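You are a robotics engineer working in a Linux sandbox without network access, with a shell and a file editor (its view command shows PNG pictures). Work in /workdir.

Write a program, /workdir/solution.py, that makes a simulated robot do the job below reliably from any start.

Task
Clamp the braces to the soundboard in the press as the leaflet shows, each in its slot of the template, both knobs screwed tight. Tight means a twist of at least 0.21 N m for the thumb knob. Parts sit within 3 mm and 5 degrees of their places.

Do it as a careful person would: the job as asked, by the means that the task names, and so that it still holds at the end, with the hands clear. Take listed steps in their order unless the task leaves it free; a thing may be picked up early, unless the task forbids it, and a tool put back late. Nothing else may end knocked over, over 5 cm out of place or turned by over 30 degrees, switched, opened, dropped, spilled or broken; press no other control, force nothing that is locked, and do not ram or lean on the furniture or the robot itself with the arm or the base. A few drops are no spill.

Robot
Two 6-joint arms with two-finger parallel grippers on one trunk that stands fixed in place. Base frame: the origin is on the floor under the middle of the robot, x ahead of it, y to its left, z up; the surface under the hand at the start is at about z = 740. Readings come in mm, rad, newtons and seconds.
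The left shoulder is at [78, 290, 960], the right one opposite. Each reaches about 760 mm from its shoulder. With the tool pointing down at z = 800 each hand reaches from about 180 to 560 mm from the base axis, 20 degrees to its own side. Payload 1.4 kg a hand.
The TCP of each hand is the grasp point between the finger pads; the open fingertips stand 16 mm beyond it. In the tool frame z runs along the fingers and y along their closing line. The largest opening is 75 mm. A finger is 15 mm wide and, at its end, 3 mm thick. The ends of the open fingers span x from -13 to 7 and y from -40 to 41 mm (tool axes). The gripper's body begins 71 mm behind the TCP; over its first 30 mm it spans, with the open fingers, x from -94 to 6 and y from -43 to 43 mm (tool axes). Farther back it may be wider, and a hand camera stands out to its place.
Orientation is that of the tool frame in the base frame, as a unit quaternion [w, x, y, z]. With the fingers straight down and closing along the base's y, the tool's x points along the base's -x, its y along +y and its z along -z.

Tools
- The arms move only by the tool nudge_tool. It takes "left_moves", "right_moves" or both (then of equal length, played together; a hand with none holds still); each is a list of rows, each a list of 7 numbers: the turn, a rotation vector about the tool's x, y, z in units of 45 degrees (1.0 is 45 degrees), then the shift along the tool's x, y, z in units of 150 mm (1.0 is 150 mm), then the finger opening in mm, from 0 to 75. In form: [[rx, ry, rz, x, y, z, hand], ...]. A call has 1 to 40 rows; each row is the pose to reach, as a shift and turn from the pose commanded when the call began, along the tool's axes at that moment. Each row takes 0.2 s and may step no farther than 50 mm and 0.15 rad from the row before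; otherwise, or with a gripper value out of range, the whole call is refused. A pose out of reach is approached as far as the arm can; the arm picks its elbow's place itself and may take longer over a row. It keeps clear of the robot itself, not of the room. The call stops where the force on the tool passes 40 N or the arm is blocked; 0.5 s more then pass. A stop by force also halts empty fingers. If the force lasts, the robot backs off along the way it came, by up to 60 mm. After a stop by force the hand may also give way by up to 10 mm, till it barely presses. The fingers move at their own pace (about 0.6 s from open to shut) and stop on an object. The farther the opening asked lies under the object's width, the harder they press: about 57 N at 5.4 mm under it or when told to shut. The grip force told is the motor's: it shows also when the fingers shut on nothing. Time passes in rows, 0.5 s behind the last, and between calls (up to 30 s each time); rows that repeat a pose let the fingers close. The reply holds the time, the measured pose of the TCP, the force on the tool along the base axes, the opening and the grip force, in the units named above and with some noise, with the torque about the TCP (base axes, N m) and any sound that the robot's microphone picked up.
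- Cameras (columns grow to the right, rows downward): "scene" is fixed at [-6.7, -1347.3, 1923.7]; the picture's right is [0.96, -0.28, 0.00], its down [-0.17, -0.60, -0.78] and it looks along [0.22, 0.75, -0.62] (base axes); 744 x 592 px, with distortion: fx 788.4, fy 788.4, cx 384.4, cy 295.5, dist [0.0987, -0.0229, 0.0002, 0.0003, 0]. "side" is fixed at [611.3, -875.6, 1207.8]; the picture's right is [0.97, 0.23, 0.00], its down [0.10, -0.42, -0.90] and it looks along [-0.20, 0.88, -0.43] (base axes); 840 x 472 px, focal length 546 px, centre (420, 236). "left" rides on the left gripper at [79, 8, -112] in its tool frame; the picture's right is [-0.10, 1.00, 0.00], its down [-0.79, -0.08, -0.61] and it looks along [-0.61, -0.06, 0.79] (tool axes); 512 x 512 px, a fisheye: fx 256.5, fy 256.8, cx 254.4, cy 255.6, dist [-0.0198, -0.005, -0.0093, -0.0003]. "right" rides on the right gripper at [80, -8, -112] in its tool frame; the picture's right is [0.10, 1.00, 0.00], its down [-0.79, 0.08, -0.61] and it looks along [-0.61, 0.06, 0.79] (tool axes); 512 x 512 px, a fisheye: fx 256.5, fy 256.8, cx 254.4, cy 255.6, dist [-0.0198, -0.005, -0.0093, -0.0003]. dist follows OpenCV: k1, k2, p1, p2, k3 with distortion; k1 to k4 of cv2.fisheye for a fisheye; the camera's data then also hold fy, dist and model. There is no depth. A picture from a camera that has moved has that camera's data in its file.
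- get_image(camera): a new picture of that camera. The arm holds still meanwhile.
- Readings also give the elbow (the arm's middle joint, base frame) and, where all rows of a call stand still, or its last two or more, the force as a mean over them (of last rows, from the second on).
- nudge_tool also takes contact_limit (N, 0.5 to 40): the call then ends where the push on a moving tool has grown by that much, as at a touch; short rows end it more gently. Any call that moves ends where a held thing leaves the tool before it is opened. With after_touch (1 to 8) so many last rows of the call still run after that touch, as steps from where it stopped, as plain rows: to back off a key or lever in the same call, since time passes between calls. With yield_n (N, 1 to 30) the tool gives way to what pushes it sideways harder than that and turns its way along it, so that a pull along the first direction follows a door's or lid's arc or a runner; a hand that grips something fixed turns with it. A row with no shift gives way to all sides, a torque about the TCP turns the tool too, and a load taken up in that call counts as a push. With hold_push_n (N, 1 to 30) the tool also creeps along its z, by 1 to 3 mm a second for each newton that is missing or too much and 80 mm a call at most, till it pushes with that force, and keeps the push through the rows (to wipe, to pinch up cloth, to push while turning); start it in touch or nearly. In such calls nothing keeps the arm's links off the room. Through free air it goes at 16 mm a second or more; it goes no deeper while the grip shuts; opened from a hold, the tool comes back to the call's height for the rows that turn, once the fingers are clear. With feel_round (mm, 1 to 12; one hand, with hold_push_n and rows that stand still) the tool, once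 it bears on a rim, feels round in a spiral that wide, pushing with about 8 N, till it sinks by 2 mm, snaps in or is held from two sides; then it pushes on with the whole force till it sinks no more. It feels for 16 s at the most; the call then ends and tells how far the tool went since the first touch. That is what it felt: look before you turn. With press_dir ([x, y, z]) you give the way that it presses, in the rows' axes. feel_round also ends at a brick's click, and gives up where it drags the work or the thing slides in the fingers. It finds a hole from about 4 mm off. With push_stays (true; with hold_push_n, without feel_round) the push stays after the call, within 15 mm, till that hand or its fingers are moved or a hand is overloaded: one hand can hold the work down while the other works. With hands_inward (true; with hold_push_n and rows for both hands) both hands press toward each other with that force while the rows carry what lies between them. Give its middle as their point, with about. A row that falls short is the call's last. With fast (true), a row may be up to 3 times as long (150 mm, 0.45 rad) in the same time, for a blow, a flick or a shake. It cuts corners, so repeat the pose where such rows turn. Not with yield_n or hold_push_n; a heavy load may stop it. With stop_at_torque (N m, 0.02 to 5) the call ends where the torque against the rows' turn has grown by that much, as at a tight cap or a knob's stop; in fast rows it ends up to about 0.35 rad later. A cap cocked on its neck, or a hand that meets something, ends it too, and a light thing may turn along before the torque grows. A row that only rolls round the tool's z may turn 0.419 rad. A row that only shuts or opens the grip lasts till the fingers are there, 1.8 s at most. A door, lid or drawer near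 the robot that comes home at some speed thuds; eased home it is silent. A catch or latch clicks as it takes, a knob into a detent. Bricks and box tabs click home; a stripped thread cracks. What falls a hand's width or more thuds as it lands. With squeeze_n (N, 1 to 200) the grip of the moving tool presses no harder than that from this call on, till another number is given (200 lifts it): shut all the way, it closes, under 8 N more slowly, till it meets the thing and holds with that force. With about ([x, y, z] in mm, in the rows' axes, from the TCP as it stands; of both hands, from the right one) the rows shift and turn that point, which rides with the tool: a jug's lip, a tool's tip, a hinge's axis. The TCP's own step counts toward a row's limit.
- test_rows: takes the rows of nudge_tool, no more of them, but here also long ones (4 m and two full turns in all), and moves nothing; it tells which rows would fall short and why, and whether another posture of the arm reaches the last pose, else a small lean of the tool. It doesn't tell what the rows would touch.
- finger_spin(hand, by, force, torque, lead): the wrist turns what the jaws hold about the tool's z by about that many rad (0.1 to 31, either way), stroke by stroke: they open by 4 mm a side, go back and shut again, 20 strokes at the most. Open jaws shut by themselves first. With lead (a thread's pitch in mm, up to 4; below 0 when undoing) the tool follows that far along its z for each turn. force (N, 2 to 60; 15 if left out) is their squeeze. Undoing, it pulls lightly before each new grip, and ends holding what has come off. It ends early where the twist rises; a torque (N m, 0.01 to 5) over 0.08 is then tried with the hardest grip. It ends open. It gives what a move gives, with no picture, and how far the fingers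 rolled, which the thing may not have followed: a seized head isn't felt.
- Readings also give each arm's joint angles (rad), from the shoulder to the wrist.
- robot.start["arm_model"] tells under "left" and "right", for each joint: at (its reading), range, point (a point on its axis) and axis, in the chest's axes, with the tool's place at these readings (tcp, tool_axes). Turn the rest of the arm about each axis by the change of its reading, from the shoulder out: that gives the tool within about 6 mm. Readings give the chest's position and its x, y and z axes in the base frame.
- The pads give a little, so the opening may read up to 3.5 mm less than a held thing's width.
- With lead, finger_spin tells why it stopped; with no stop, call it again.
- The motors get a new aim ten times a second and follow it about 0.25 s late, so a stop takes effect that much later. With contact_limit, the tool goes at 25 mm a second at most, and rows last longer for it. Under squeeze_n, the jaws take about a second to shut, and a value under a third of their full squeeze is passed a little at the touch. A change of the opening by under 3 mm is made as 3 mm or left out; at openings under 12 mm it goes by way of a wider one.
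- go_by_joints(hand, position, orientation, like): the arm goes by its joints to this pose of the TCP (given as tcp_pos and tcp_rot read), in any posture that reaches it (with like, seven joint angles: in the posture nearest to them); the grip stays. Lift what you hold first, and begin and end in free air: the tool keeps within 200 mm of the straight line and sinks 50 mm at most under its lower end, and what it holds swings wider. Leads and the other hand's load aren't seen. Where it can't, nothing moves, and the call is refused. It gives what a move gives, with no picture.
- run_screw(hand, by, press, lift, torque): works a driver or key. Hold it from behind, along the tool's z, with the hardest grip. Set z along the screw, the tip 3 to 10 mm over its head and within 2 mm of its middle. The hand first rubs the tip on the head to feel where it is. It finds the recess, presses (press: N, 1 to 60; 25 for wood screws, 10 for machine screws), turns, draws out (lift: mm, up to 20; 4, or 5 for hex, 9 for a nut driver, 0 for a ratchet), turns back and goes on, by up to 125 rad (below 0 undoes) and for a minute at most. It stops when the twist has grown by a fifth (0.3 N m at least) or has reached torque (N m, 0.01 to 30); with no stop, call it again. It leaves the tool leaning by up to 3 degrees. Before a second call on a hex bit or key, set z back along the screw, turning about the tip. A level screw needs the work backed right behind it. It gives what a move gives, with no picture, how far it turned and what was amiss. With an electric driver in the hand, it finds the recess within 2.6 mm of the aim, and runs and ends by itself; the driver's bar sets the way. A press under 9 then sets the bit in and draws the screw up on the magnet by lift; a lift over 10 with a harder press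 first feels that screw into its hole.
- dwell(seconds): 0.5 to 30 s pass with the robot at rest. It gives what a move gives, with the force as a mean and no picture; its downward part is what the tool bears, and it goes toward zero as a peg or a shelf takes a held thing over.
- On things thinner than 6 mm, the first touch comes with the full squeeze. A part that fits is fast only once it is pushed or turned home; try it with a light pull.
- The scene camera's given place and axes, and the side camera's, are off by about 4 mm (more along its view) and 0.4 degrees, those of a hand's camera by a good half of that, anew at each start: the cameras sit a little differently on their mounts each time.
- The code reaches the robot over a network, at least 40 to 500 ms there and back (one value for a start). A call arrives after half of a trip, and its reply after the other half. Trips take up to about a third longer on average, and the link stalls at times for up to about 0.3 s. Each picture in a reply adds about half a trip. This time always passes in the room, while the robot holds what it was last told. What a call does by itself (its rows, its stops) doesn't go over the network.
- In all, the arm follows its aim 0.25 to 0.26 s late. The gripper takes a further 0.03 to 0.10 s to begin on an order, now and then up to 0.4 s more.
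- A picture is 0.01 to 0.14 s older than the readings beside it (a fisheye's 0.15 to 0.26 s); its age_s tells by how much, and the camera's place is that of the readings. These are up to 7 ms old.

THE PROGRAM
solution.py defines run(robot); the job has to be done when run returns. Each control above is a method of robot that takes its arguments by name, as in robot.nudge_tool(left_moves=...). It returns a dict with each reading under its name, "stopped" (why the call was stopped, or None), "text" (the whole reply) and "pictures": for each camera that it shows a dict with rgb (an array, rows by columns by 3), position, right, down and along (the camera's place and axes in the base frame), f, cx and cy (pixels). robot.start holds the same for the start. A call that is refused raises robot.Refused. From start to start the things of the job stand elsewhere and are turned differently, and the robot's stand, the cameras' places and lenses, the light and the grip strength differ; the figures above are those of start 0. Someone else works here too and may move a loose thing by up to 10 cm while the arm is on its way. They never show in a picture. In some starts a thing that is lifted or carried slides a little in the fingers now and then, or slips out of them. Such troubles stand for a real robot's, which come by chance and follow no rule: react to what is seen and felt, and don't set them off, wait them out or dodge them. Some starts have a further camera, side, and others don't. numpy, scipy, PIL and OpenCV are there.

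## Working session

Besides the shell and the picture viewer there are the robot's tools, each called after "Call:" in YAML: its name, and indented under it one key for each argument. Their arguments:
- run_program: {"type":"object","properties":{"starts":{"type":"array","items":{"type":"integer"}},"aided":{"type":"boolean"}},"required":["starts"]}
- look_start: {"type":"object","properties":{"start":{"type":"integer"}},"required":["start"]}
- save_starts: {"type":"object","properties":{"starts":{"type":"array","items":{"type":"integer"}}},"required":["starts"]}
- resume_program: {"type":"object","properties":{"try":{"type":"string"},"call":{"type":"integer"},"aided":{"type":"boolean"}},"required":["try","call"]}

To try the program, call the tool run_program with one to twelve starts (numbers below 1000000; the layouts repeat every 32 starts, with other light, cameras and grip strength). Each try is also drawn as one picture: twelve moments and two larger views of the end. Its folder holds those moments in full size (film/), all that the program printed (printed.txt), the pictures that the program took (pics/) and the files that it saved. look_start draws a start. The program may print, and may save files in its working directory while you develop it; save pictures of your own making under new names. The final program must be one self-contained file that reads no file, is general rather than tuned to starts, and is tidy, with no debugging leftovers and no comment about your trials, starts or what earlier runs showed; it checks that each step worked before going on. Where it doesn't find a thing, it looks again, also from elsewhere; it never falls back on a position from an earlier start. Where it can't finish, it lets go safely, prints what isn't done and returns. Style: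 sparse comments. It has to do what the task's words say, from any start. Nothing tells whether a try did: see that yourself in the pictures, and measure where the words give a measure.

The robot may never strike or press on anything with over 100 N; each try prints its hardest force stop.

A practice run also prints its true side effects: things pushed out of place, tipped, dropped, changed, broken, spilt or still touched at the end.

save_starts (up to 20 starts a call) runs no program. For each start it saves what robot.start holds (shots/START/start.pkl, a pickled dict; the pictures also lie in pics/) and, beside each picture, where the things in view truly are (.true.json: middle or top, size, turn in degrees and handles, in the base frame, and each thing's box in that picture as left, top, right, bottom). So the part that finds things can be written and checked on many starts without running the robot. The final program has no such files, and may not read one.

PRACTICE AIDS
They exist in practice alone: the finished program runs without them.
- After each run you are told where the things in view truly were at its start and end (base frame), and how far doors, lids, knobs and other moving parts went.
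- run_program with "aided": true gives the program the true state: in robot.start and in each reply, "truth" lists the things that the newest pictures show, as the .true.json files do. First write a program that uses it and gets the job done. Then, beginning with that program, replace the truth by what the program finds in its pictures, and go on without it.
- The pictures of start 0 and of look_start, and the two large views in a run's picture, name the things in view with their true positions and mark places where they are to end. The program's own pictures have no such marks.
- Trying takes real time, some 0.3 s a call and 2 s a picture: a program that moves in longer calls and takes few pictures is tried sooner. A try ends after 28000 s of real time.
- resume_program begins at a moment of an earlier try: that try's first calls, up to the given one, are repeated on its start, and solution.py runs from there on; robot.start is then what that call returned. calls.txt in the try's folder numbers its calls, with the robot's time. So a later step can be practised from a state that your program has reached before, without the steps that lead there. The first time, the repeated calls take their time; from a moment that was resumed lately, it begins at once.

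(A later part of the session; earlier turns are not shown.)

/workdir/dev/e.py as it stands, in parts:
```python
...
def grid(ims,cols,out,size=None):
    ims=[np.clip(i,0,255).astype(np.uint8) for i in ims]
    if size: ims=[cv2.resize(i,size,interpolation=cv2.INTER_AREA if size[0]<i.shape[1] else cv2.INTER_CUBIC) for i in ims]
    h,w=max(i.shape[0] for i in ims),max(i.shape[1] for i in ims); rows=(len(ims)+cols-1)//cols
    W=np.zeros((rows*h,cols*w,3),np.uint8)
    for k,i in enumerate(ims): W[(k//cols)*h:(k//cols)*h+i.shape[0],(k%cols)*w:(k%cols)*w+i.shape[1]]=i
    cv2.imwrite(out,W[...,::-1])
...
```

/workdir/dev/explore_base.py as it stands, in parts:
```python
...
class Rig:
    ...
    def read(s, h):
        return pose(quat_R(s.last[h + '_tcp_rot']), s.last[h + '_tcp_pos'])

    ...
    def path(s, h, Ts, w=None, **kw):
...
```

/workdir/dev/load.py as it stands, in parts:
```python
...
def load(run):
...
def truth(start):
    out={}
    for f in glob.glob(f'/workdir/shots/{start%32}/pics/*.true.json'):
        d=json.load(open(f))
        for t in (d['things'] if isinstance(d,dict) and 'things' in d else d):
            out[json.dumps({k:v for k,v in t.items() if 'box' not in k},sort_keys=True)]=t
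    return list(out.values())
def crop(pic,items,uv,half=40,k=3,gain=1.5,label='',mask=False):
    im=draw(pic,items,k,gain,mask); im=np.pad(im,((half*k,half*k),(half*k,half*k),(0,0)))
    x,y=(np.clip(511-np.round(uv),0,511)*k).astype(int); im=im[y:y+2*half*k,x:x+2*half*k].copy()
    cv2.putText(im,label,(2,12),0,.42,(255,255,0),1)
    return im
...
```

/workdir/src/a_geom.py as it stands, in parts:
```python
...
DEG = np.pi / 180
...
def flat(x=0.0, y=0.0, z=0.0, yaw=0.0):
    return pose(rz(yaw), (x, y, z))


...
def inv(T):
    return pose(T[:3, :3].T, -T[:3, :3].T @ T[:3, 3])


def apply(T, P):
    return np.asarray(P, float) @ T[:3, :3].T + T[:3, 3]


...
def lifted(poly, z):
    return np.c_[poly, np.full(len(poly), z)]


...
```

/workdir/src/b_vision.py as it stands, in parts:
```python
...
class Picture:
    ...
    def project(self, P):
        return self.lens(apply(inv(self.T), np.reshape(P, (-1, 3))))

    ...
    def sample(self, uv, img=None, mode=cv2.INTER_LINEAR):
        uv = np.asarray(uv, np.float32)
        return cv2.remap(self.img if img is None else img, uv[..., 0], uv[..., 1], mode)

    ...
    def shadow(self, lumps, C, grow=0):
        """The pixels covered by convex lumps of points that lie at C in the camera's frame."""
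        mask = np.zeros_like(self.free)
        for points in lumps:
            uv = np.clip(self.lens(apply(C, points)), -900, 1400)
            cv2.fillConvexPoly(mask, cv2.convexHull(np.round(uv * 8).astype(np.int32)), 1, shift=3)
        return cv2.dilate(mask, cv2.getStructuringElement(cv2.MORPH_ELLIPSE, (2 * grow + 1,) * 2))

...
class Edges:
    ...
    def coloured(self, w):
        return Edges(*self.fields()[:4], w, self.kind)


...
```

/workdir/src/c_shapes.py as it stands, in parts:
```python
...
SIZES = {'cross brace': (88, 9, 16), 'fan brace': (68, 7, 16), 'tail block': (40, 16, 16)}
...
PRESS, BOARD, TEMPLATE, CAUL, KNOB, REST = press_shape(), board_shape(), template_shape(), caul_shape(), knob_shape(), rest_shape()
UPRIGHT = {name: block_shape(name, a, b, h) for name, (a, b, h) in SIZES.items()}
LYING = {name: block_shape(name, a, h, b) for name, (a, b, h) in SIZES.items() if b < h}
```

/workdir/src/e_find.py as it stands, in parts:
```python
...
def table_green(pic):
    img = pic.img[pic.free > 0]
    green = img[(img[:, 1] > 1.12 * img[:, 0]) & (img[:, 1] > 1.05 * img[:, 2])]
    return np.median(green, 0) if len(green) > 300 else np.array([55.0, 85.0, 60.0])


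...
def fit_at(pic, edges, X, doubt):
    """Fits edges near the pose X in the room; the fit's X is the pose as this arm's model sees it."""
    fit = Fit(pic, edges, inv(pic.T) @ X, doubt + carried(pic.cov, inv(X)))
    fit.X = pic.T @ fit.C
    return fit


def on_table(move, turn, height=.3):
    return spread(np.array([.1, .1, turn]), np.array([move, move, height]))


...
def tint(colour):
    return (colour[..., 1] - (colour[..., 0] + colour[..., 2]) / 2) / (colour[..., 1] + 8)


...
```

```bash
cd /workdir && cat src/h_hands.py src/i_job.py dev/hook.py dev/x4.py dev/load.py dev/e.py
```

```text
# Taking and putting

class Moved(Trouble):
    """A thing is not where it was seen."""


class Hands(Bench):
    """Takes things up and puts them down. A held thing's X is its pose in the tool's frame."""

    def sight(self, arm, thing):
        pic = self.uncovered(arm.look(), [t for t in self.things if t is not thing and t.X[2, 3] + t.shape.top > thing.X[2, 3] + thing.shape.top - 1])
        fit = fit_at(pic, thing.shape.edges, thing.X, on_table(1.5, 1, .6))
        if fit.share < .45 or fit.good < 20:
            raise Moved(f'the {thing.shape.name} is not where it was')
        thing.X = fit.X

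    def take(self, arm, thing, grasp):
        small = thing.shape in SMALL
        arm.opening = min(75.0, grasp.opening + 25 * small)
        self.travel(arm, arm.model.solve(shift(z=30 + small * max(10, grasp.tilt)) @ thing.X @ grasp.G))
        self.sight(arm, thing)
        goal = thing.X @ grasp.G
        over = shift(z=thing.shape.top - grasp.low + 4) @ goal
        arm.opening = grasp.opening
        arm.follow(arm.line(over), .4)
        arm.settle(over, 1.0, (.4, .4, .5, 1, 1, .3))
        arm.follow(arm.line(goal), .25)
        arm.settle(goal, 1.1, tries=3)
        held = inv(arm.tool()) @ thing.X
        arm.grip(0, squeeze_n=thing.shape.squeeze)
        if not -4.5 < arm.width - grasp.span < 3:
            arm.grip(grasp.opening)
            arm.follow(arm.line(shift(z=40) @ goal), .4)
            raise Moved(f'the fingers missed the {thing.shape.name}')
        self.things.remove(thing)
        miss = untwist(held @ grasp.G @ shift(z=12)) - [0, 0, 0, 0, 0, 12]
        arm.held, thing.grasp = thing, grasp
        thing.X = thing.usual = shift(z=12) @ twist(miss * [0, 1, 0, 1, 0, 1]) @ shift(z=-12) @ inv(grasp.G)
        arm.follow(arm.line(shift(z=25) @ arm.tool()), .3)
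        self.feel(arm, arm.look(), spread(np.array([.8, .7, .8]), .5) if small else spread(2, 1.5))
        thing.usual = thing.X

    def feel(self, arm, pic, doubt):
        """Finds how the held thing sits in the fingers; it is taken to sit as usual unless it has clearly shifted."""
        thing, eye = arm.held, arm.model.eye()
        if arm.width < thing.grasp.span - 5:
            raise Slipped(f'the {thing.shape.name} slipped out of the fingers')
        edges = thing.shape.edges.coloured((0, 0, 0))
        fit = Fit(pic, edges, inv(eye) @ thing.usual, carried(doubt, inv(thing.usual)))
        if fit.share < .75:
            wide = Fit(pic, edges, inv(eye) @ thing.usual, carried(spread(np.array([1, 5, 1]), np.array([2.5, .5, 2.5])), inv(thing.usual)))
            if wide.share > fit.share + .15:
                fit, thing.usual = wide, eye @ wide.C
        thing.X = eye @ fit.C
        if thing.shape not in SMALL:
            thing.usual = thing.X

    def put(self, arm, X):
        goal = X @ inv(arm.held.X)
        self.travel(arm, arm.model.solve(shift(z=14) @ goal))
        arm.settle(shift(z=7) @ goal, 1.2)
        arm.follow(arm.line(shift(z=-1) @ goal), .2, False)
        self.let_go(arm, X, 10)

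    def feel(self, arm, pic, doubt):
        """Finds how the held thing sits in the fingers."""
        thing, eye = arm.held, arm.model.eye()
        if arm.width < thing.grasp.span - 5:
            raise Slipped(f'the {thing.shape.name} slipped out of the fingers')
        fit = Fit(pic, thing.shape.edges.coloured((0, 0, 0)), inv(eye) @ thing.X, carried(doubt, inv(thing.X)))
        thing.X = eye @ fit.C
        return fit

    def let_go(self, arm, X, slack):
        arm.relax()
        thing, arm.held = arm.held, None
        thing.X = X
        self.things.append(thing)
        arm.grip(min(thing.grasp.opening, thing.grasp.span + slack))
        arm.follow(arm.line(shift(z=25) @ arm.tool()), .25)

    def misfit(self, arm, entry, keys, hover):
        """How far two key points of the held thing would miss their entry when dipped by the shoulder, with the derivative."""
        P, J, turn = arm.motion(apply(arm.held.X, keys))
        error = apply(entry, keys) - P
        arc = J[:, :2, 1] / J[:, 2:, 1]
        along, across = entry[:2, 0], entry[:2, 1]
        roll = rvec(entry[:3, :3] @ (arm.tool() @ arm.held.X)[:3, :3].T) @ entry[:3, 0]
        table = np.concatenate([(error + UP * hover)[..., None], J], 2)
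        side = np.concatenate([error[:, :2, None], J[:, :2]], 2) - arc[..., None] * np.concatenate([error[:, 2:, None], J[:, 2:]], 2)
        rows = np.vstack([along @ side.mean(0), across @ side, .2 * table[:, 2].mean(0), .15 * (table[0, 2] - table[1, 2]), .12 / DEG * np.r_[roll, entry[:3, 0] @ turn]])
        rows[3:, 0] -= np.clip(rows[3:, 0], -.2, .2)
        return rows[:, 0], rows[:, 1:]

    def over(self, arm, base, doubt=.7):
        """Looks at the held thing and the thing under it; gives the latter's pose."""
        pic = self.uncovered(arm.look(), [t for t in self.stack if t.shape in SMALL and arm.held.shape in SMALL])
        self.feel(arm, pic, spread(doubt, doubt) * (.15 if arm.held.shape in SMALL else 1))
        cover = [t for t in self.stack if t.X[2, 3] + t.shape.top > base.X[2, 3] + base.shape.top + 1]
        return fit_at(self.uncovered(pic, [arm.held] + cover), base.shape.edges, base.X, on_table(.5, .2)).X

    def heights(self, arm, level, keys):
        return apply(inv(level) @ arm.tool() @ arm.held.X, keys)[:, 2]

    def align(self, arm, base, mouth, keys):
        """Hovers so that a dip takes the held thing's key points to mouth, in the base's frame; gives the base's pose."""
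        for look in range(4):
            seen = self.over(arm, base)
            if look == 3 or np.linalg.norm(self.misfit(arm, seen @ mouth, keys, 4)[0]) < .75:
                return seen
            arm.mend(lambda: self.misfit(arm, seen @ mouth, keys, 4), .45, 7)

    def onto_studs(self, arm, turn):
        mouth = shift(z=STUD_TOP) @ turn
        self.travel(arm, arm.model.solve(self.press.X @ shift(z=9) @ mouth @ inv(arm.held.X)))
        for trial in [(0, 0), (0, 0), (.5, 0), (0, .5), (-.5, 0), (0, -.5), (0, 0), (.7, .7), (-.7, -.7), (.7, -.7), (-.7, .7)]:
            press = self.align(arm, self.press, mouth @ shift(*trial), HOLES)
            arm.follow([arm.dipped(arm.q, self.heights(arm, press @ mouth, HOLES).mean() + 7)], .2, False)
            press = self.over(arm, self.press, 1.5)
            heights = self.heights(arm, press @ mouth, HOLES)
            if heights.max() < -1.7:
                return press
            arm.follow([arm.dipped(arm.q, heights.min() - 4.5)], .2, False)
        raise Trouble(f'the {arm.held.shape.name} does not go onto the studs')

    def rub(self, arm, seat, offsets, enough):
        """Strokes the held thing to these offsets from its seat, bearing down lightly, till it is low enough."""
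        for offset in offsets:
            now = inv(seat) @ arm.tool() @ arm.held.X
            if now[2, 3] < enough:
                return True
            stops = np.linspace(np.r_[now[:2, 3], now[2, 3] - 2], np.r_[offset, now[2, 3] - 4], 5)
            arm.follow([arm.model.solve(seat @ shift(*stop) @ inv(arm.held.X)) for stop in stops], .2, False)
        return (inv(seat) @ arm.tool() @ arm.held.X)[2, 3] < enough

    def into_slot(self, arm, template, slot):
        thing = arm.held
        ends, mouth = np.array([(.5, 0, 0), (-.5, 0, 0)]) * SIZES[thing.shape.name][0], shift(z=TEMPLATE.top) @ slot
        ahead, aside = np.eye(2) if abs(thing.X[1, 0]) < .5 else np.eye(2)[::-1]
        self.travel(arm, arm.model.solve(template.X @ shift(z=9) @ mouth @ inv(thing.X)))
        for trial in (0, 0, .8, -.8, 0, 1.5, -1.5):
            seat = self.align(arm, template, mouth @ shift(*aside * trial), ends) @ slot
            arm.follow([arm.dipped(arm.q, self.heights(arm, seat, ends).mean() - 2)], .2, False)
            if self.rub(arm, seat, np.outer([4, -4, 6, -6], ahead) + aside * trial, 4.8):
                self.rub(arm, seat, [4 * (a * ahead + b * aside) for a, b in ((0, 1), (0, -1), (1, 0), (-1, 0), (1, 1), (-1, -1), (0, 0))], -.7)
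                if self.heights(arm, self.over(arm, template, 1.5) @ slot, ends).max() < 5:
                    return
            arm.follow(arm.line(seat @ shift(z=TEMPLATE.top + 5) @ inv(thing.X)), .2, False)
        raise Trouble(f'the {thing.shape.name} does not go into its slot')

    def slide_down(self, arm, turn, press, z):
        """Lowers a plate along the studs, working it to and fro where their shanks begin."""
        def way(*stops):
            return [arm.model.solve(press @ shift(*stop) @ inv(arm.held.X)) for stop in stops]

        press = press @ turn
        arm.follow(arm.line(press @ shift(z=SHANK_TOP - 4.5) @ inv(arm.held.X), 8), .2, False)
        for angle in (0, 0, .5, -.5, 0, 1, -1, 0, 1.5, 0):
            press = self.over(arm, self.press, 1.5) @ turn
            holes = apply(inv(press) @ arm.tool() @ arm.held.X, HOLES)
            caught = self.heights(arm, press, HOLES) > SHANK_TOP - 2.2
            if not caught.any():
                break
            swing = -6.5 * rz(angle)[:2, :2] @ unit((holes - HOLES)[caught, :2].mean(0) + 1e-3)
            arm.follow(way(*[(*(swing * s), SHANK_TOP - 2 - k / 3) for k, s in enumerate((0, .5, 1, 0, -.5, -1, 0, .5, 1, 0))]), .2, False)
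        if z < SHANK_TOP - 8:
            arm.follow(arm.line(press @ shift(z=z) @ inv(arm.held.X), 8), .2, False)


# The job

HALF_TURN = flat(yaw=np.pi)


class Job(Hands):

    def nearer(self, point):
        return self.arm('left' if point[1] > 0 else 'right')

    def survey(self):
        x, y = self.press.X[:2, 3]
        self.plates = {}
        for hand, shape, cue in (('right', TEMPLATE, orange), ('left', BOARD, wooden)):
            places = [(x + ahead, y + SIDE[hand] * aside) for aside in (280, 420) for ahead in (-70, -200, 50)]
            pic, fit = self.find(self.arm(hand), shape, TABLE + 24, cue, places)
            self.learn(pic, fit, TABLE + 24)
            self.plates[shape] = Thing(shape, levelled(fit.X, TABLE + 24))
            self.things += [self.plates[shape], Thing(REST, levelled(fit.X, TABLE))]
        pic, fit = self.find(self.nearer((x, y)), CAUL, TABLE, wooden, [(x - 185, y), (x - 185, y + 80), (x - 185, y - 80)])
        self.plates[CAUL] = Thing(CAUL, levelled(fit.X, TABLE))
        self.things.append(self.plates[CAUL])

    def look_for(self, name, count):
        side = 1 if name == KNOB.name else -1
        for y in (250, 500, 50, -250, -500):
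            for x in (330, 500, 670)[::1 if y % 100 else -1]:
                if sum(t.trust > .15 for t in self.loose(name)) < count:
                    self.scan(self.nearer((x, y * side)), (x, y * side))
        if not self.loose(name):
            raise Trouble(f'no {name} is to be seen')

    def inspect(self, thing):
        """Takes a close look at a small part; gives it as it is now seen."""
        self.things.remove(thing)
        for turn in (0, 40):
            near = [t for t in self.scan(self.nearer(thing.X[:3, 3]), thing.X[:3, 3], 200, 0, turn) if t.shape.name == thing.shape.name]
            if near:
                return min(near, key=lambda t: apart(t.X, thing.X))
        raise Moved(f'the {thing.shape.name} is not where it was')

    def fetch(self, thing, targets, rise):
        """Takes a thing by a grasp that suits one of the targets, putting it down on the way where that helps."""
        for stops in range(4):
            args = self.models, thing.shape.grasps, thing.X
            move = direct = best_move(*args, targets, self.boxes([thing]), rise, 1.0)
            if not direct or direct.cost > 3 + 2 * stops:
                spots = [thing.X @ shift(-30)] if thing.shape is BOARD else self.spots(thing) if thing.shape in SMALL else []
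                detour = spots and best_detour(*args, spots, targets, self.boxes([thing]), rise)
                if detour and (not direct or detour.cost + 1 + 2 * stops < direct.cost):
                    move = detour
            if not move:
                break
            arm = self.arm(move.hand)
            self.take(arm, thing, move.grasp)
            if move is direct:
                return arm, move.to
            self.put(arm, move.to)
        raise Trouble(f'the {thing.shape.name} cannot be reached')

    def lay_plate(self, shape, z):
        thing, home = self.plates[shape], self.press.X @ shift(z=z)
        arm, X = self.fetch(thing, [home] + [home @ HALF_TURN] * (shape is CAUL), STUD_TOP + 8 - z)
        turn = inv(home) @ X
        press = self.onto_studs(arm, turn)
        self.slide_down(arm, turn, press, z + thing.grasp.proud)
        self.let_go(arm, X, 9)
        self.stack.append(thing)

    def set_brace(self, name, slot):
        template = self.plates[TEMPLATE]
        targets = [template.X @ slot, template.X @ slot @ HALF_TURN]
        self.look_for(name, len(SLOTS[name]) - sum(t.shape.name == name for t in self.stack))

        def cost(thing):
            move = best_move(self.models, thing.shape.grasps, thing.X, targets, self.boxes([thing]), 20, 1.0)
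            return (move.cost if move else 20) + 5 * (thing.trust < .15) + 30 * (thing.shape is not UPRIGHT[name])

        thing = self.inspect(min(self.loose(name), key=cost))
        arm, X = self.fetch(thing, targets, 20)
        self.into_slot(arm, template, inv(template.X) @ X)
        self.let_go(arm, X, 8)
        self.stack.append(thing)


import pickle, time, os, copy, traceback
np.set_printoptions(precision=2, suppress=True, linewidth=170)
REC = {'pics': [], 'calls': [], 'notes': []}
_look, _note = Arm.look, Arm.note
NOW = {'t': 0.0, 'call': 0, 'reply': None}


def say(*a):
    with open('log.txt', 'a') as f:
        print(f"[{NOW['t']:.0f}s c{NOW['call']} p{len(REC['pics']) - 1}]", *a, file=f)


def look_(self):
    pic = _look(self)
    REC['pics'].append(dict(hand=self.hand, q=pic.q, T=pic.T, cov=pic.cov, width=self.width, mount=self.model.mount, eye=self.model.eye(),
                            f=pic.f, c=pic.c, k=pic.k, t=NOW['t'], call=NOW['call'], fits=[], truth=NOW.get('truth')))
    pic.rec = REC['pics'][-1]
    return pic


def note_(self, reply):
    _note(self, reply)
    NOW['t'], NOW['reply'] = reply['t'], reply
    REC['calls'].append((self.hand, reply['t'], self.q.copy(), getattr(self, 'aim', self.q).copy(), self.width, reply[self.hand + '_force'], reply[self.hand + '_ft_torque'], NOW['call'], self.model.tool(self.q)))
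    for line in reply.get('text', '').split('\n'):
        if 'sound' in line or 'heard' in line:
            say(line)


Arm.look, Arm.note = look_, note_
_fit = Fit.__init__


def fit_(self, pic, E, guess, cov, reach=None):
    _fit(self, pic, E, guess, cov, reach)
    if hasattr(pic, 'rec'):
        pic.rec['fits'].append(dict(E=len(E.P), top=round(float(E.P[:, 2].max()), 1), guess=guess, cov=cov, C=self.C, good=self.good, share=self.share))


Fit.__init__ = fit_


class Counted:
    def __init__(self, robot):
        self.robot, self.start, self.Refused = robot, robot.start, robot.Refused

    def __getattr__(self, name):
        f = getattr(self.robot, name)

        def call(**kw):
            r = f(**kw)
            NOW['call'] += 1
            if 'truth' in r:
                NOW['truth'] = r['truth']
            return r
        return call


def dump():
    pickle.dump(REC, open('rec.pkl', 'wb'))


def freeze(o, memo):
    if isinstance(o, Shape):
        return ('@shape', o.name, o.top)
    if isinstance(o, Counted):
        return ('@robot',)
    if isinstance(o, (list, tuple)):
        return type(o)(freeze(v, memo) for v in o)
    if isinstance(o, dict):
        return {freeze(k, memo): freeze(v, memo) for k, v in o.items()}
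    if type(o).__name__ in globals() and hasattr(o, '__dict__'):
        if id(o) in memo:
            return ('@ref', id(o))
        memo.add(id(o))
        return ('@obj', id(o), type(o).__name__, freeze(o.__dict__, memo))
    return o


def thaw(o, memo, robot):
    if isinstance(o, tuple) and o and isinstance(o[0], str) and o[0][:1] == '@':
        if o[0] == '@shape':
            return next(s for s in [v for v in globals().values() if isinstance(v, Shape)] + [*UPRIGHT.values(), *LYING.values()] if (s.name, s.top) == o[1:])
        if o[0] == '@robot':
            return robot
        if o[0] == '@ref':
            return memo[o[1]]
        memo[o[1]] = new = object.__new__(globals()[o[2]])
        new.__dict__.update(thaw(o[3], memo, robot))
        return new
    if isinstance(o, (list, tuple)):
        return type(o)(thaw(v, memo, robot) for v in o)
    if isinstance(o, dict):
        return {thaw(k, memo, robot): thaw(v, memo, robot) for k, v in o.items()}
    return o


def checkpoint(b, name):
    pickle.dump((NOW['call'], freeze(b, set())), open(f'ck_{name}.pkl', 'wb'))
    say('checkpoint', name)


def restored(robot, cls):
    robot = Counted(robot)
    if 'STATE' not in globals():
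        return cls(robot), True
    import base64, zlib
    NOW['call'], state = pickle.loads(zlib.decompress(base64.b64decode(STATE)))
    b = thaw(state, {}, robot)
    b.__class__ = cls
    return b, False


_send = Arm.send
REC['sends'] = []


def send_(self, aims, pace=1.0, **options):
    before, aim = self.q.copy(), self.aim.copy()
    try:
        return _send(self, aims, pace, **options)
    finally:
        r = NOW['reply']
        REC['sends'].append(dict(hand=self.hand, q0=before, aim0=aim, aims=np.clip(aims, Q_MIN, Q_MAX), q=self.q.copy(), pace=pace, call=NOW['call'], t=NOW['t'],
                                 held=self.held.shape.name if self.held else None, F=r[self.hand + '_force'], M=r[self.hand + '_ft_torque'], opt=options))


Arm.send = send_


def traced(cls, name, after):
    f = getattr(cls, name)

    def g(self, *a, **k):
        c = NOW['call']
        r = f(self, *a, **k)
        after(self, r, NOW['call'] - c, *a, **k)
        return r
    setattr(cls, name, g)


def _heights(self, r, n, arm, level, keys):
    say('   keys', (apply(inv(level) @ arm.tool() @ arm.held.X, keys) - keys).ravel(), 'shares', [round(f['share'], 2) for f in REC['pics'][-1]['fits']])


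traced(Hands, 'heights', _heights)
traced(Arm, 'mend', lambda self, r, n, measure, within, tries: within < .6 and say('   mend', n, measure()[0]))
traced(Hands, 'take', lambda self, r, n, arm, thing, grasp: say('took', thing.shape.name, arm.hand, 'tilt', grasp.tilt, apply(grasp.G, [2, 0, 14]), 'span', round(grasp.span, 1), 'width', round(arm.width, 1), 'calls', n))

traced(Bench, 'scan', lambda self, r, n, arm, point, *a, **k: say('scan', np.round(point[:2]), [f"{t.shape.name[:4]}{t.shape.top}@{t.X[0, 3]:.0f},{t.X[1, 3]:.0f} {t.trust:.2f}" for t in r]))

_rub = Hands.rub


def rub_(self, arm, seat, offsets, enough):
    out = []
    for o in offsets:
        r = _rub(self, arm, seat, [o], enough)
        out.append(str((inv(seat) @ arm.tool() @ arm.held.X)[:3, 3].round(1)))
        if r:
            break
    say('   rub', r, *out)
    return r


Hands.rub = rub_


def run(robot):
    b, fresh = restored(robot, Job)
    steps = [('press', b.find_press), ('survey', b.survey), ('board', lambda: b.lay_plate(BOARD, 0)), ('template', lambda: b.lay_plate(TEMPLATE, 2))]
    steps += [(f'{name[:3]}{k}', lambda name=name, slot=slot: b.set_brace(name, slot)) for name in SLOTS for k, slot in enumerate(SLOTS[name])]
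    steps += [('caul', lambda: b.lay_plate(CAUL, 18))]
    for t in b.things:
        t.usual = t.X
    try:
        for k, (name, step) in enumerate(steps):
            if k >= getattr(b, 'done', 0):
                step()
                b.done = k + 1
                checkpoint(b, name)
        b.arms[b.busy].look()
        b.look_for(KNOB.name, 2)
        for t in b.loose(KNOB.name):
            for far, tilt in ((150, 0), (150, 40)):
                b.view(b.nearer(t.X[:3, 3]), t.X[:3, 3], far, tilt)
        checkpoint(b, 'knobs')
    except Exception:
        say(traceback.format_exc()[-900:])
    finally:
        dump()
exec(open('/workdir/dev/e.py').read().replace('__file__','"/workdir/dev/e.py"'))
def load(run):
    R=pickle.load(open(f'/workdir/runs/{run}/rec.pkl','rb'))
    files=[f for f in sorted(glob.glob(f'/workdir/runs/{run}/pics/*.png'),key=lambda f:int(os.path.basename(f).split('_')[0])) if not os.path.basename(f).startswith('000') and ('left' in f or 'right' in f)]
    def get(i):
        m=R['pics'][i]
        f=files[i-len(R['pics'])]
        pic=Picture(dict(rgb=cv2.imread(f)[...,::-1],f=m['f'][0],fy=m['f'][1],cx=m['c'][0],cy=m['c'][1],dist=m['k']))
        pic.T,pic.cov,pic.q,pic.hand,pic.meta=m['T'],m['cov'],m['q'],m['hand'],m
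        return pic.without(pic.shadow(finger_lumps(m['width'])+BODY,inv(m['mount']),2))
    return R,get
def truth(start):
    out={}
    for f in glob.glob(f'/workdir/shots/{start%32}/pics/*.true.json'):
        d=json.load(open(f))
        for t in (d['things'] if isinstance(d,dict) and 'things' in d else d):
            out[json.dumps({k:v for k,v in t.items() if 'box' not in k},sort_keys=True)]=t
    return list(out.values())
def crop(pic,items,uv,half=40,k=3,gain=1.5,label='',mask=False):
    im=draw(pic,items,k,gain,mask); im=np.pad(im,((half*k,half*k),(half*k,half*k),(0,0)))
    x,y=(np.clip(511-np.round(uv),0,511)*k).astype(int); im=im[y:y+2*half*k,x:x+2*half*k].copy()
    cv2.putText(im,label,(2,12),0,.42,(255,255,0),1)
    return im
def shapes_by_len():
    return {len(s.edges.P):s for s in [PRESS,BOARD,TEMPLATE,CAUL,KNOB,*LYING.values(),*UPRIGHT.values()]}
def shown(get,i,k=2,only=None,gain=1.4):
    pic=get(i); S=shapes_by_len()
    return draw(pic,[(S[f['E']].edges.coloured((0,0,0)),f['C']) for f in pic.meta['fits'] if f['E'] in S and (only is None or S[f['E']] in only)],k,gain,label=str(i))
def calls(R,a,b,X=None):
    for c in R['calls']:
        if a<=c[7]<=b:
            T=c[8] if X is None else inv(X)@c[8]
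            print(c[7],f'{c[1]:.1f}',apply(T,[2,0,14]).round(1),f'w{c[4]:.1f}','F',np.array(c[5]),'M',np.array(c[6]),'lag',((c[3]-c[2])/DEG).round(1))
def held_view(run,ids,half=60,k=4,both=False):
    R,get=load(run); S=shapes_by_len(); out=[]
    for i in ids:
        pic=get(i); F=pic.meta['fits']
        items=[(S[f['E']].edges.coloured((0,0,0)),f['C']) for f in F]
        out.append(crop(pic,items if both else items[:1],pic.lens(F[0]['C'][None,:3,3])[0],half,k,1.4,f'{run[4:]} {i}'))
    return out
import os,pickle,glob,json,time,copy
_root=os.path.dirname(os.path.dirname(os.path.abspath(__file__)))
for _f in sorted(glob.glob(_root+'/src/*.py')): exec(compile(open(_f).read(),_f,'exec'))
exec(open(_root+'/dev/plot.py').read())
np.set_printoptions(precision=2,suppress=True,linewidth=170)
def grid(ims,cols,out,size=None):
    ims=[np.clip(i,0,255).astype(np.uint8) for i in ims]
    if size: ims=[cv2.resize(i,size,interpolation=cv2.INTER_AREA if size[0]<i.shape[1] else cv2.INTER_CUBIC) for i in ims]
    h,w=max(i.shape[0] for i in ims),max(i.shape[1] for i in ims); rows=(len(ims)+cols-1)//cols
    W=np.zeros((rows*h,cols*w,3),np.uint8)
    for k,i in enumerate(ims): W[(k//cols)*h:(k//cols)*h+i.shape[0],(k%cols)*w:(k%cols)*w+i.shape[1]]=i
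    cv2.imwrite(out,W[...,::-1])
def draw(pic,items,k=2,gain=1.4,mask=False,label=''):
    im=pic.img*gain
    if mask: im=im*(.6+.4*pic.free[...,None])+(1-pic.free[...,None])*[0,0,50]
    im=cv2.resize(np.clip(im,0,255).astype(np.uint8),None,fx=k,fy=k,interpolation=cv2.INTER_CUBIC)
    for E,C in items:
        idx,uv,n,J=locate(pic,E,C)
        if not len(idx): continue
        off,st=find_edges(pic,uv,n,E.w[idx],E.kind[idx]==2,2)
        for p,o,f in zip(uv,off,st>3):
            cv2.circle(im,tuple(int(round(v*4)) for v in (p+.5)*k-.5),3,(0,255,0) if f and abs(o)<.8 else (255,0,255),-1,cv2.LINE_AA,2)
    im=im[::-1,::-1].copy()
    if label: cv2.putText(im,label,(5,18),0,.55,(255,255,0),2)
    return im
```

View /workdir/start0/pics/000_side.png

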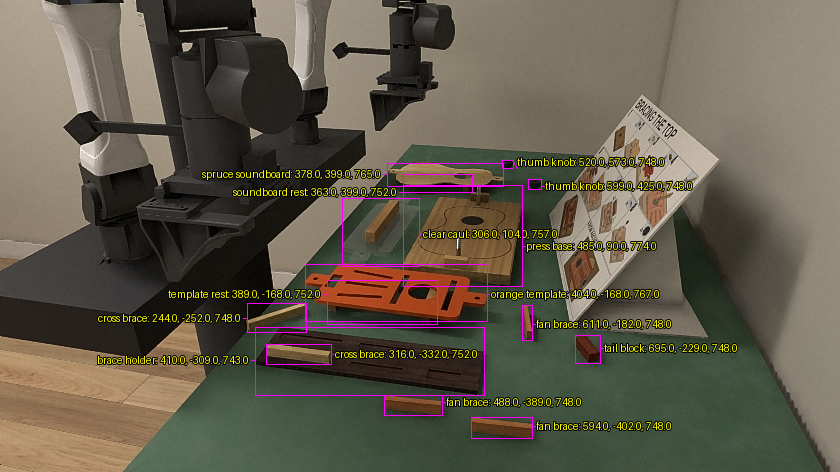

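```bash
cd /workdir && ls runs runs/013_start0 runs/013_start0/pics | head -120; python3 -c "
exec(open('dev/load.py').read())
for t in truth(0): print(t)
"
```

```text
runs:
003_start2
004_start2
004_start23
005_start23
006_start23
007_start0
007_start11
007_start12
007_start16
007_start20
007_start22
007_start24
007_start25
007_start26
007_start29
007_start5
007_start8
008_start0
008_start5
009_start0
009_start11
009_start5
010_start0
010_start22
010_start5
010_start8
011_start0
011_start5
011_start8
012_start0
012_start22
013_start0

runs/013_start0:
calls.txt
ck_cro0.pkl
ck_cro1.pkl
ck_fan0.pkl
ck_fan1.pkl
ck_fan2.pkl
film
film.png
log.txt
pics
printed.txt
rec.pkl
solution.py

runs/013_start0/pics:
133_right.json
133_right.png
135_right.json
135_right.png
137_right.json
137_right.png
145_right.json
145_right.png
157_left.json
157_left.png
164_left.json
164_left.png
166_left.json
166_left.png
172_left.json
172_left.png
174_left.json
174_left.png
176_left.json
176_left.png
181_left.json
181_left.png
187_right.json
187_right.png
190_right.json
190_right.png
196_right.json
196_right.png
208_left.json
208_left.png
214_left.json
214_left.png
216_left.json
216_left.png
221_left.json
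221_left.png
223_left.json
223_left.png
227_left.json
227_left.png
239_left.json
239_left.png
245_right.json
245_right.png
247_right.json
247_right.png
249_right.json
249_right.png
252_right.json
252_right.png
261_right.json
261_right.png
263_right.json
263_right.png
272_right.json
272_right.png
279_right.json
279_right.png
285_right.json
285_right.png
290_right.json
290_right.png
292_right.json
292_right.png
300_right.json
300_right.png
302_right.json
302_right.png
306_right.json
306_right.png
{'name': 'spruce soundboard', 'centre': [378.0, 399.0, 765.0], 'size': [288.0, 170.0, 2.0], 'yaw': 180.0, 'tilt': 0, 'foot_top_z': [764.0, 766.0], 'box': [360, 86, 474, 272]}
{'name': 'orange template', 'centre': [404.0, -168.0, 767.0], 'size': [288.0, 119.0, 7.0], 'yaw': 180.0, 'tilt': 0, 'foot_top_z': [764.0, 771.0], 'box': [36, 164, 134, 315]}
{'name': 'cross brace', 'centre': [244.0, -252.0, 748.0], 'size': [88.0, 9.0, 16.0], 'yaw': 46.0, 'tilt': 0, 'foot_top_z': [740.0, 756.0], 'box': [6, 159, 48, 205]}
{'name': 'cross brace', 'centre': [316.0, -332.0, 752.0], 'size': [88.0, 9.0, 16.0], 'yaw': 2.0, 'tilt': 0, 'foot_top_z': [744.0, 760.0], 'box': [6, 201, 33, 246]}
{'name': 'tail block', 'centre': [695.0, -229.0, 748.0], 'size': [40.0, 16.0, 16.0], 'yaw': -65.0, 'tilt': 0, 'foot_top_z': [740.0, 756.0]}
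{'name': 'fan brace', 'centre': [594.0, -402.0, 748.0], 'size': [68.0, 7.0, 16.0], 'yaw': -176.0, 'tilt': 0, 'foot_top_z': [740.0, 756.0], 'box': [51, 307, 70, 330]}
{'name': 'fan brace', 'centre': [488.0, -389.0, 748.0], 'size': [68.0, 7.0, 16.0], 'yaw': -176.0, 'tilt': 0, 'foot_top_z': [740.0, 756.0], 'box': [32, 276, 52, 302]}
{'name': 'fan brace', 'centre': [611.0, -182.0, 748.0], 'size': [68.0, 7.0, 16.0], 'yaw': 98.0, 'tilt': 0, 'foot_top_z': [740.0, 756.0]}
{'name': 'clear caul', 'centre': [306.0, 104.0, 757.0], 'size': [320.0, 100.0, 34.0], 'yaw': -91.0, 'tilt': 0, 'foot_top_z': [740.0, 774.0], 'box': [106, 118, 343, 211]}
{'name': 'thumb knob', 'centre': [599.0, 425.0, 748.0], 'size': [31.0, 31.0, 17.0], 'yaw': -78.0, 'tilt': 0, 'foot_top_z': [740.0, 757.0], 'box': [395, 285, 410, 298]}
{'name': 'thumb knob', 'centre': [520.0, 573.0, 748.0], 'size': [31.0, 31.0, 17.0], 'yaw': 87.0, 'tilt': 0, 'foot_top_z': [740.0, 757.0], 'box': [456, 245, 468, 260]}
{'name': 'press base', 'centre': [485.0, 90.0, 774.0], 'size': [328.0, 184.0, 69.0], 'yaw': -90.0, 'tilt': 0, 'foot_top_z': [740.0, 809.0], 'box': [121, 207, 334, 314]}
{'name': 'brace holder', 'centre': [410.0, -309.0, 743.0], 'size': [80.0, 298.0, 7.0], 'yaw': -88.0, 'tilt': 0, 'foot_top_z': [740.0, 747.0], 'box': [6, 177, 92, 313]}
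{'name': 'soundboard rest', 'centre': [363.0, 399.0, 752.0], 'size': [80.0, 164.0, 24.0], 'yaw': -90.0, 'tilt': 0, 'foot_top_z': [740.0, 764.0], 'box': [387, 209, 427, 234]}
{'name': 'template rest', 'centre': [389.0, -168.0, 752.0], 'size': [80.0, 164.0, 24.0], 'yaw': -90.0, 'tilt': 0, 'foot_top_z': [740.0, 764.0], 'box': [49, 192, 120, 284]}
```

```bash
cd /workdir && head -3 runs/013_start0/calls.txt | cut -c1-200; tail -3 runs/013_start0/calls.txt | cut -c1-200; grep -v "mend\|keys" runs/013_start0/log.txt | cut -c1-220 | tail -40
```

```text
1 0.8 s go_by_joints
2 4.1 s nudge_tool
3 5.0 s go_by_joints
357 648.2 s get_image
358 650.4 s nudge_tool
359 650.6 s get_image
[471s c266 p34]    rub True [0.7 1.1 1.3]
[497s c273 p34]    rub False [ 1.1  1.1 -0.2] [-0.6 -0.8 -0.3] [ 1.   0.8 -0.5] [-0.5 -1.  -0.5] [ 2.5  0.9 -0.1] [-0.6 -1.8 -0.6] [ 1.1 -0.  -0.6]
[502s c277 p35] checkpoint fan1
[505s c279 p36] scan [ 597. -400.] []
[509s c281 p37] scan [ 597. -400.] ['fan 16@597,-403 0.68']
[523s c290 p39] took fan brace right tilt 25 [-10.     0.    12.43] span 7.0 width 5.9 calls 9
[538s c300 p42]    rub True [-0.9  0.4  4.7]
[564s c307 p42]    rub False [0.4 0.6 5.1] [ 1.7 -4.3  5.8] [ 4.3 -3.8  5.2] [ 1.2 -3.9  6. ] [ 5.  -1.3  5.4] [ 1.  -5.   5.8] [ 1.4 -4.5  5.5]
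[574s c317 p47]    rub True [-0.9  0.8  4.2]
[599s c324 p47]    rub False [ 0.7 -0.6  4.6] [ 1.3 -3.3  4.9] [ 4.7 -4.   4.6] [ 1.4 -2.5  5.4] [3.6 1.9 1.5] [ 0.9 -1.5  2.5] [ 2.1 -0.4  3.9]
[604s c328 p48] checkpoint fan2
[608s c330 p49] scan [ 330 -250] []
[611s c332 p50] scan [ 500 -250] []
[613s c334 p51] scan [ 670 -250] []
[616s c336 p52] scan [ 670 -500] []
[618s c338 p53] scan [ 500 -500] []
[621s c340 p54] scan [ 330 -500] []
[625s c342 p55] scan [330 -50] []
[628s c344 p56] scan [500 -50] []
[630s c346 p57] scan [670 -50] []
[638s c349 p58] scan [330 250] []
[640s c351 p59] scan [500 250] []
[643s c353 p60] scan [670 250] []
[646s c355 p61] scan [670 500] []
[648s c357 p62] scan [500 500] ['knob17@594,430 -0.02']
[650s c359 p63] scan [330 500] []
[650s c359 p63] Traceback (most recent call last):
  File "solution.py", line 1614, in run
    step()
    ~~~~^^
  File "solution.py", line 1607, in <lambda>
    steps += [(f'{name[:3]}{k}', lambda name=name, slot=slot: b.set_brace(name, slot)) for name in SLOTS for k, slot in enumerate(SLOTS[name])]
                                                              ~~~~~~~~~~~^^^^^^^^^^^^
  File "solution.py", line 1423, in set_brace
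    self.look_for(name, len(SLOTS[name]) - sum(t.shape.name == name for t in self.stack))
    ~~~~~~~~~~~~~^^^^^^^^^^^^^^^^^^^^^^^^^^^^^^^^^^^^^^^^^^^^^^^^^^^^^^^^^^^^^^^^^^^^^^^^
  File "solution.py", line 1381, in look_for
    raise Trouble(f'no {name} is to be seen')
<run_path>.Trouble: no tail block is to be seen
```

```bash
cd /workdir && cat > /tmp/v.py <<'E'
exec(open('/workdir/dev/load.py').read())
out=[]
for run in ['007_start0','007_start5','007_start8','007_start22','007_start25','007_start26']:
    R,get=load(run); s=int(run.split('start')[1])
    for name in ('thumb knob','tail block'):
        ts=[t for t in truth(s) if t['name']==name]
        c=[]
        for i in range(len(R['pics'])):
            T=R['pics'][i]['T']
            for t in ts:
                p=apply(inv(T),t['centre'])
                if p[2]>0.8*np.linalg.norm(p): c.append((np.linalg.norm(p),i,t['centre']))
        c.sort()
        for d,i,p in c[:3]:
            pic=get(i); out.append(crop(pic,[],pic.project(np.array(p))[0],30,3,1.5,f'{s} {i} {d:.0f}'))
grid(out,6,'/tmp/a.png')
E
python3 /tmp/v.py
```

```text
(no output)
```

View /tmp/a.png

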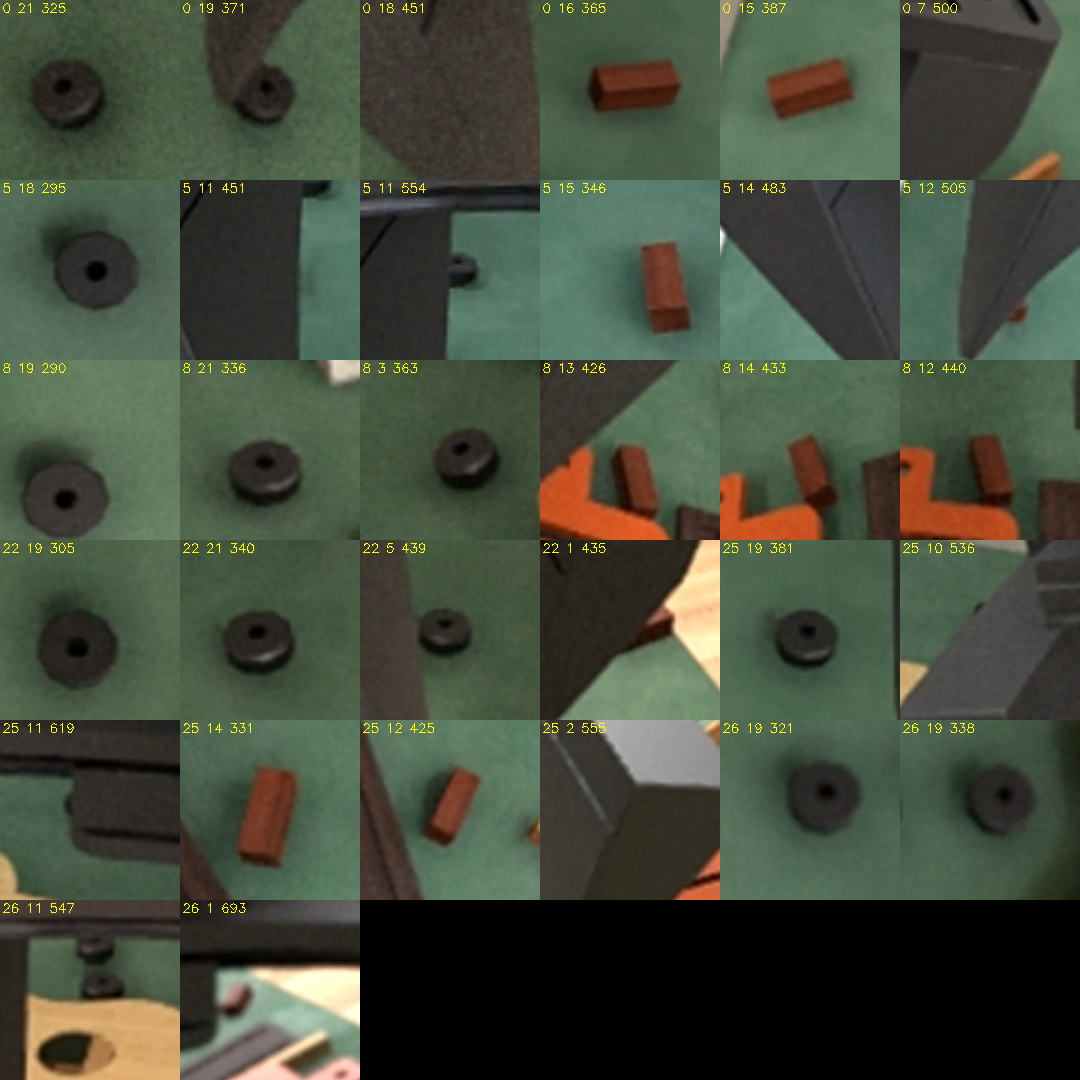

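```bash
cd /workdir && cat > dev/det.py <<'E'
exec(open('/workdir/dev/load.py').read())
RUNS=[os.path.basename(r) for r in sorted(glob.glob('/workdir/runs/007_*'))]
def true_small(s):
    out=[]
    for t in truth(s):
        n=t['name']; z=t['foot_top_z'][0]; h=t['foot_top_z'][1]-z
        if n=='thumb knob': sh=KNOB
        elif n in SIZES: sh=UPRIGHT[n] if h>12 else LYING[n]
        else: continue
        out.append((sh,flat(*t['centre'][:2],z,t['yaw']*DEG)))
    return out
E
cat > /tmp/v.py <<'E'
exec(open('/workdir/dev/det.py').read())
from collections import defaultdict
C=defaultdict(list)
for run in RUNS:
    R,get=load(run); s=int(run.split('start')[1]); per=defaultdict(list)
    for i in range(11,len(R['pics'])):
        pic=get(i); g=table_green(pic)
        for sh,X in true_small(s):
            p=apply(inv(pic.T),X[:3,3])
            if np.linalg.norm(p)>420 or p[2]<.7*np.linalg.norm(p): continue
            f=fit_at(pic,sh.edges.coloured((0,0,0)),X,on_table(3,1))
            if f.share<.5: continue
            m=pic.shadow(sh.lumps,f.C); m=cv2.erode(m,np.ones((3,3),np.uint8))&pic.free
            if m.sum()>30: per[sh.name].append(np.r_[np.median(pic.img[m>0],0)/g,g])
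    for n in per:
        a=np.array(per[n]); print(s,n,len(a),np.median(a,0),a[:,0].min().round(2),a[:,0].max().round(2))
E
python3 /tmp/v.py | sort -k2,2 -s
```

```text
0 cross brace 1 [ 2.57  1.63  1.39 56.   73.   57.  ] 2.57 2.57
11 cross brace 2 [ 1.19  0.93  0.86 58.   75.   58.  ] 0.98 1.4
12 cross brace 2 [ 1.81  1.16  1.01 67.   87.5  69.  ] 1.51 2.11
16 cross brace 2 [ 1.93  1.28  1.12 61.   81.   62.  ] 1.59 2.27
20 cross brace 2 [ 2.53  1.63  1.42 63.5  84.5  66.5 ] 2.03 3.03
22 cross brace 2 [ 1.61  1.16  1.04 70.   80.   56.  ] 0.76 2.47
24 cross brace 1 [ 0.4   0.38  0.32 77.   94.   71.  ] 0.4 0.4
25 cross brace 2 [ 2.07  1.32  1.11 57.5  75.   60.  ] 1.89 2.24
26 cross brace 1 [ 1.94  1.27  1.03 65.   79.   61.  ] 1.94 1.94
29 cross brace 2 [  1.83   1.21   1.08  82.   104.    80.  ] 1.45 2.21
5 cross brace 2 [ 2.01  1.32  1.12 61.5  84.5  74.  ] 1.62 2.4
8 cross brace 1 [ 2.82  1.81  1.56 55.   72.   55.  ] 2.82 2.82
0 fan brace 4 [ 1.87  0.92  0.68 58.5  76.   59.  ] 1.79 1.93
11 fan brace 1 [ 2.32  1.15  0.88 60.   78.   60.  ] 2.32 2.32
12 fan brace 1 [ 0.63  0.55  0.51 68.   87.   70.  ] 0.63 0.63
16 fan brace 3 [ 2.18  1.09  0.82 61.   81.   62.  ] 1.07 2.46
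20 fan brace 2 [ 1.61  0.86  0.65 66.   88.   69.  ] 1.39 1.83
22 fan brace 6 [ 1.49  0.74  0.53 70.   80.   56.  ] 0.91 1.67
24 fan brace 6 [ 0.77  0.57  0.44 71.   87.5  65.  ] 0.54 1.97
25 fan brace 4 [ 1.69  0.82  0.59 59.   77.5  62.5 ] 1.34 2.27
26 fan brace 1 [ 0.79  0.65  0.63 66.   80.   62.  ] 0.79 0.79
29 fan brace 2 [ 2.39  1.21  0.9  70.5  89.5  68.5 ] 2.2 2.57
5 fan brace 1 [ 2.03  0.98  0.68 69.   95.   84.  ] 2.03 2.03
8 fan brace 3 [ 1.96  0.96  0.73 56.   74.   56.  ] 0.93 2.36
11 knob 1 [ 0.6   0.46  0.56 65.   85.   66.  ] 0.6 0.6
24 knob 3 [ 0.56  0.42  0.49 56.   71.   53.  ] 0.54 0.66
25 knob 1 [ 1.08  0.86  1.06 49.   64.   50.  ] 1.08 1.08
26 knob 2 [ 0.55  0.4   0.48 51.   67.   53.  ] 0.55 0.55
5 knob 1 [ 0.61  0.45  0.57 51.   67.   53.  ] 0.61 0.61
0 tail block 2 [ 1.01  0.43  0.33 56.5  73.   56.5 ] 0.95 1.07
11 tail block 1 [ 1.05  0.42  0.35 60.   78.   60.  ] 1.05 1.05
24 tail block 1 [ 1.09  0.45  0.37 77.   94.   71.  ] 1.09 1.09
25 tail block 1 [ 1.19  0.46  0.38 59.   78.   63.  ] 1.19 1.19
26 tail block 1 [ 1.47  0.7   0.69 66.   80.   62.  ] 1.47 1.47
29 tail block 1 [ 1.3   0.54  0.47 73.   91.   70.  ] 1.3 1.3
8 tail block 1 [ 1.16  0.46  0.38 56.   74.   56.  ] 1.16 1.16
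```

```bash
cd /workdir && cat > /tmp/v.py <<'E'
exec(open('/workdir/dev/det.py').read())
def hue(pic):
    img = np.log((cv2.GaussianBlur(pic.img,(0,0),.8) + 4) / (table_green(pic) + 4))
    return np.stack([img.mean(2), img[...,0]-img[...,1], img[...,2]-img[...,1]], -1)
cols={'cross brace':(255,255,120),'fan brace':(255,150,0),'tail block':(255,0,0),'knob':(100,100,255),'brace holder':(255,0,255),'template rest':(0,255,255),'mat':(0,200,0),'soundboard rest':(0,255,255)}
ims=[]
for run in RUNS:
    R,get=load(run); s=int(run.split('start')[1])
    A=np.zeros((200,400,3),np.uint8)
    def put(P,c):
        P=P[np.random.choice(len(P),min(len(P),120),False)]
        x=np.clip(40+P[:,1]*120,0,199).astype(int); A[np.clip(70-P[:,2]*130,0,199).astype(int),x]=c; A[np.clip(80-P[:,0]*70,0,199).astype(int),x+200]=c
    for i in range(11,len(R['pics'])):
        pic=get(i); H=hue(pic)
        g=(tint(pic.img)>.6*tint(table_green(pic)))&(pic.free>0); g=cv2.erode(g.astype(np.uint8),np.ones((5,5),np.uint8))>0
        put(H[g],cols['mat'])
        for t in truth(s):
            if t['name']=='brace holder':
                P=apply(flat(*t['centre'][:2],747,t['yaw']*DEG),lifted(np.random.uniform(-1,1,(60,2))*[30,130],0)); uv=pic.project(P)[None]
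                ok=(pic.sample(uv,pic.free,cv2.INTER_NEAREST)[0]>0)&(np.linalg.norm(P-pic.T[:3,3],axis=1)<400)
                if ok.any(): put(pic.sample(uv,H)[0][ok],cols['brace holder'])
        for sh,X in true_small(s):
            p=apply(inv(pic.T),X[:3,3])
            if np.linalg.norm(p)>420 or p[2]<.7*np.linalg.norm(p): continue
            f=fit_at(pic,sh.edges,X,on_table(3,1))
            if f.share<.5: continue
            m=pic.shadow(sh.lumps,f.C); m=cv2.erode(m,np.ones((3,3),np.uint8))&pic.free
            if m.sum()>30: put(H[m>0],cols[sh.name])
    for v in (0,.5,1): A[::6,int(40+v*120)]=A[::6,int(240+v*120)]=200
    for v in (-.5,0,.5): A[int(70-v*130),:200:6]=200
    for v in (-1,0,1): A[int(80-v*70),200::6]=200
    cv2.putText(A,str(s),(2,12),0,.45,(255,255,255),1); ims.append(A)
grid(ims,3,'/tmp/a.png')
E
python3 /tmp/v.py
```

```text
(no output)
```

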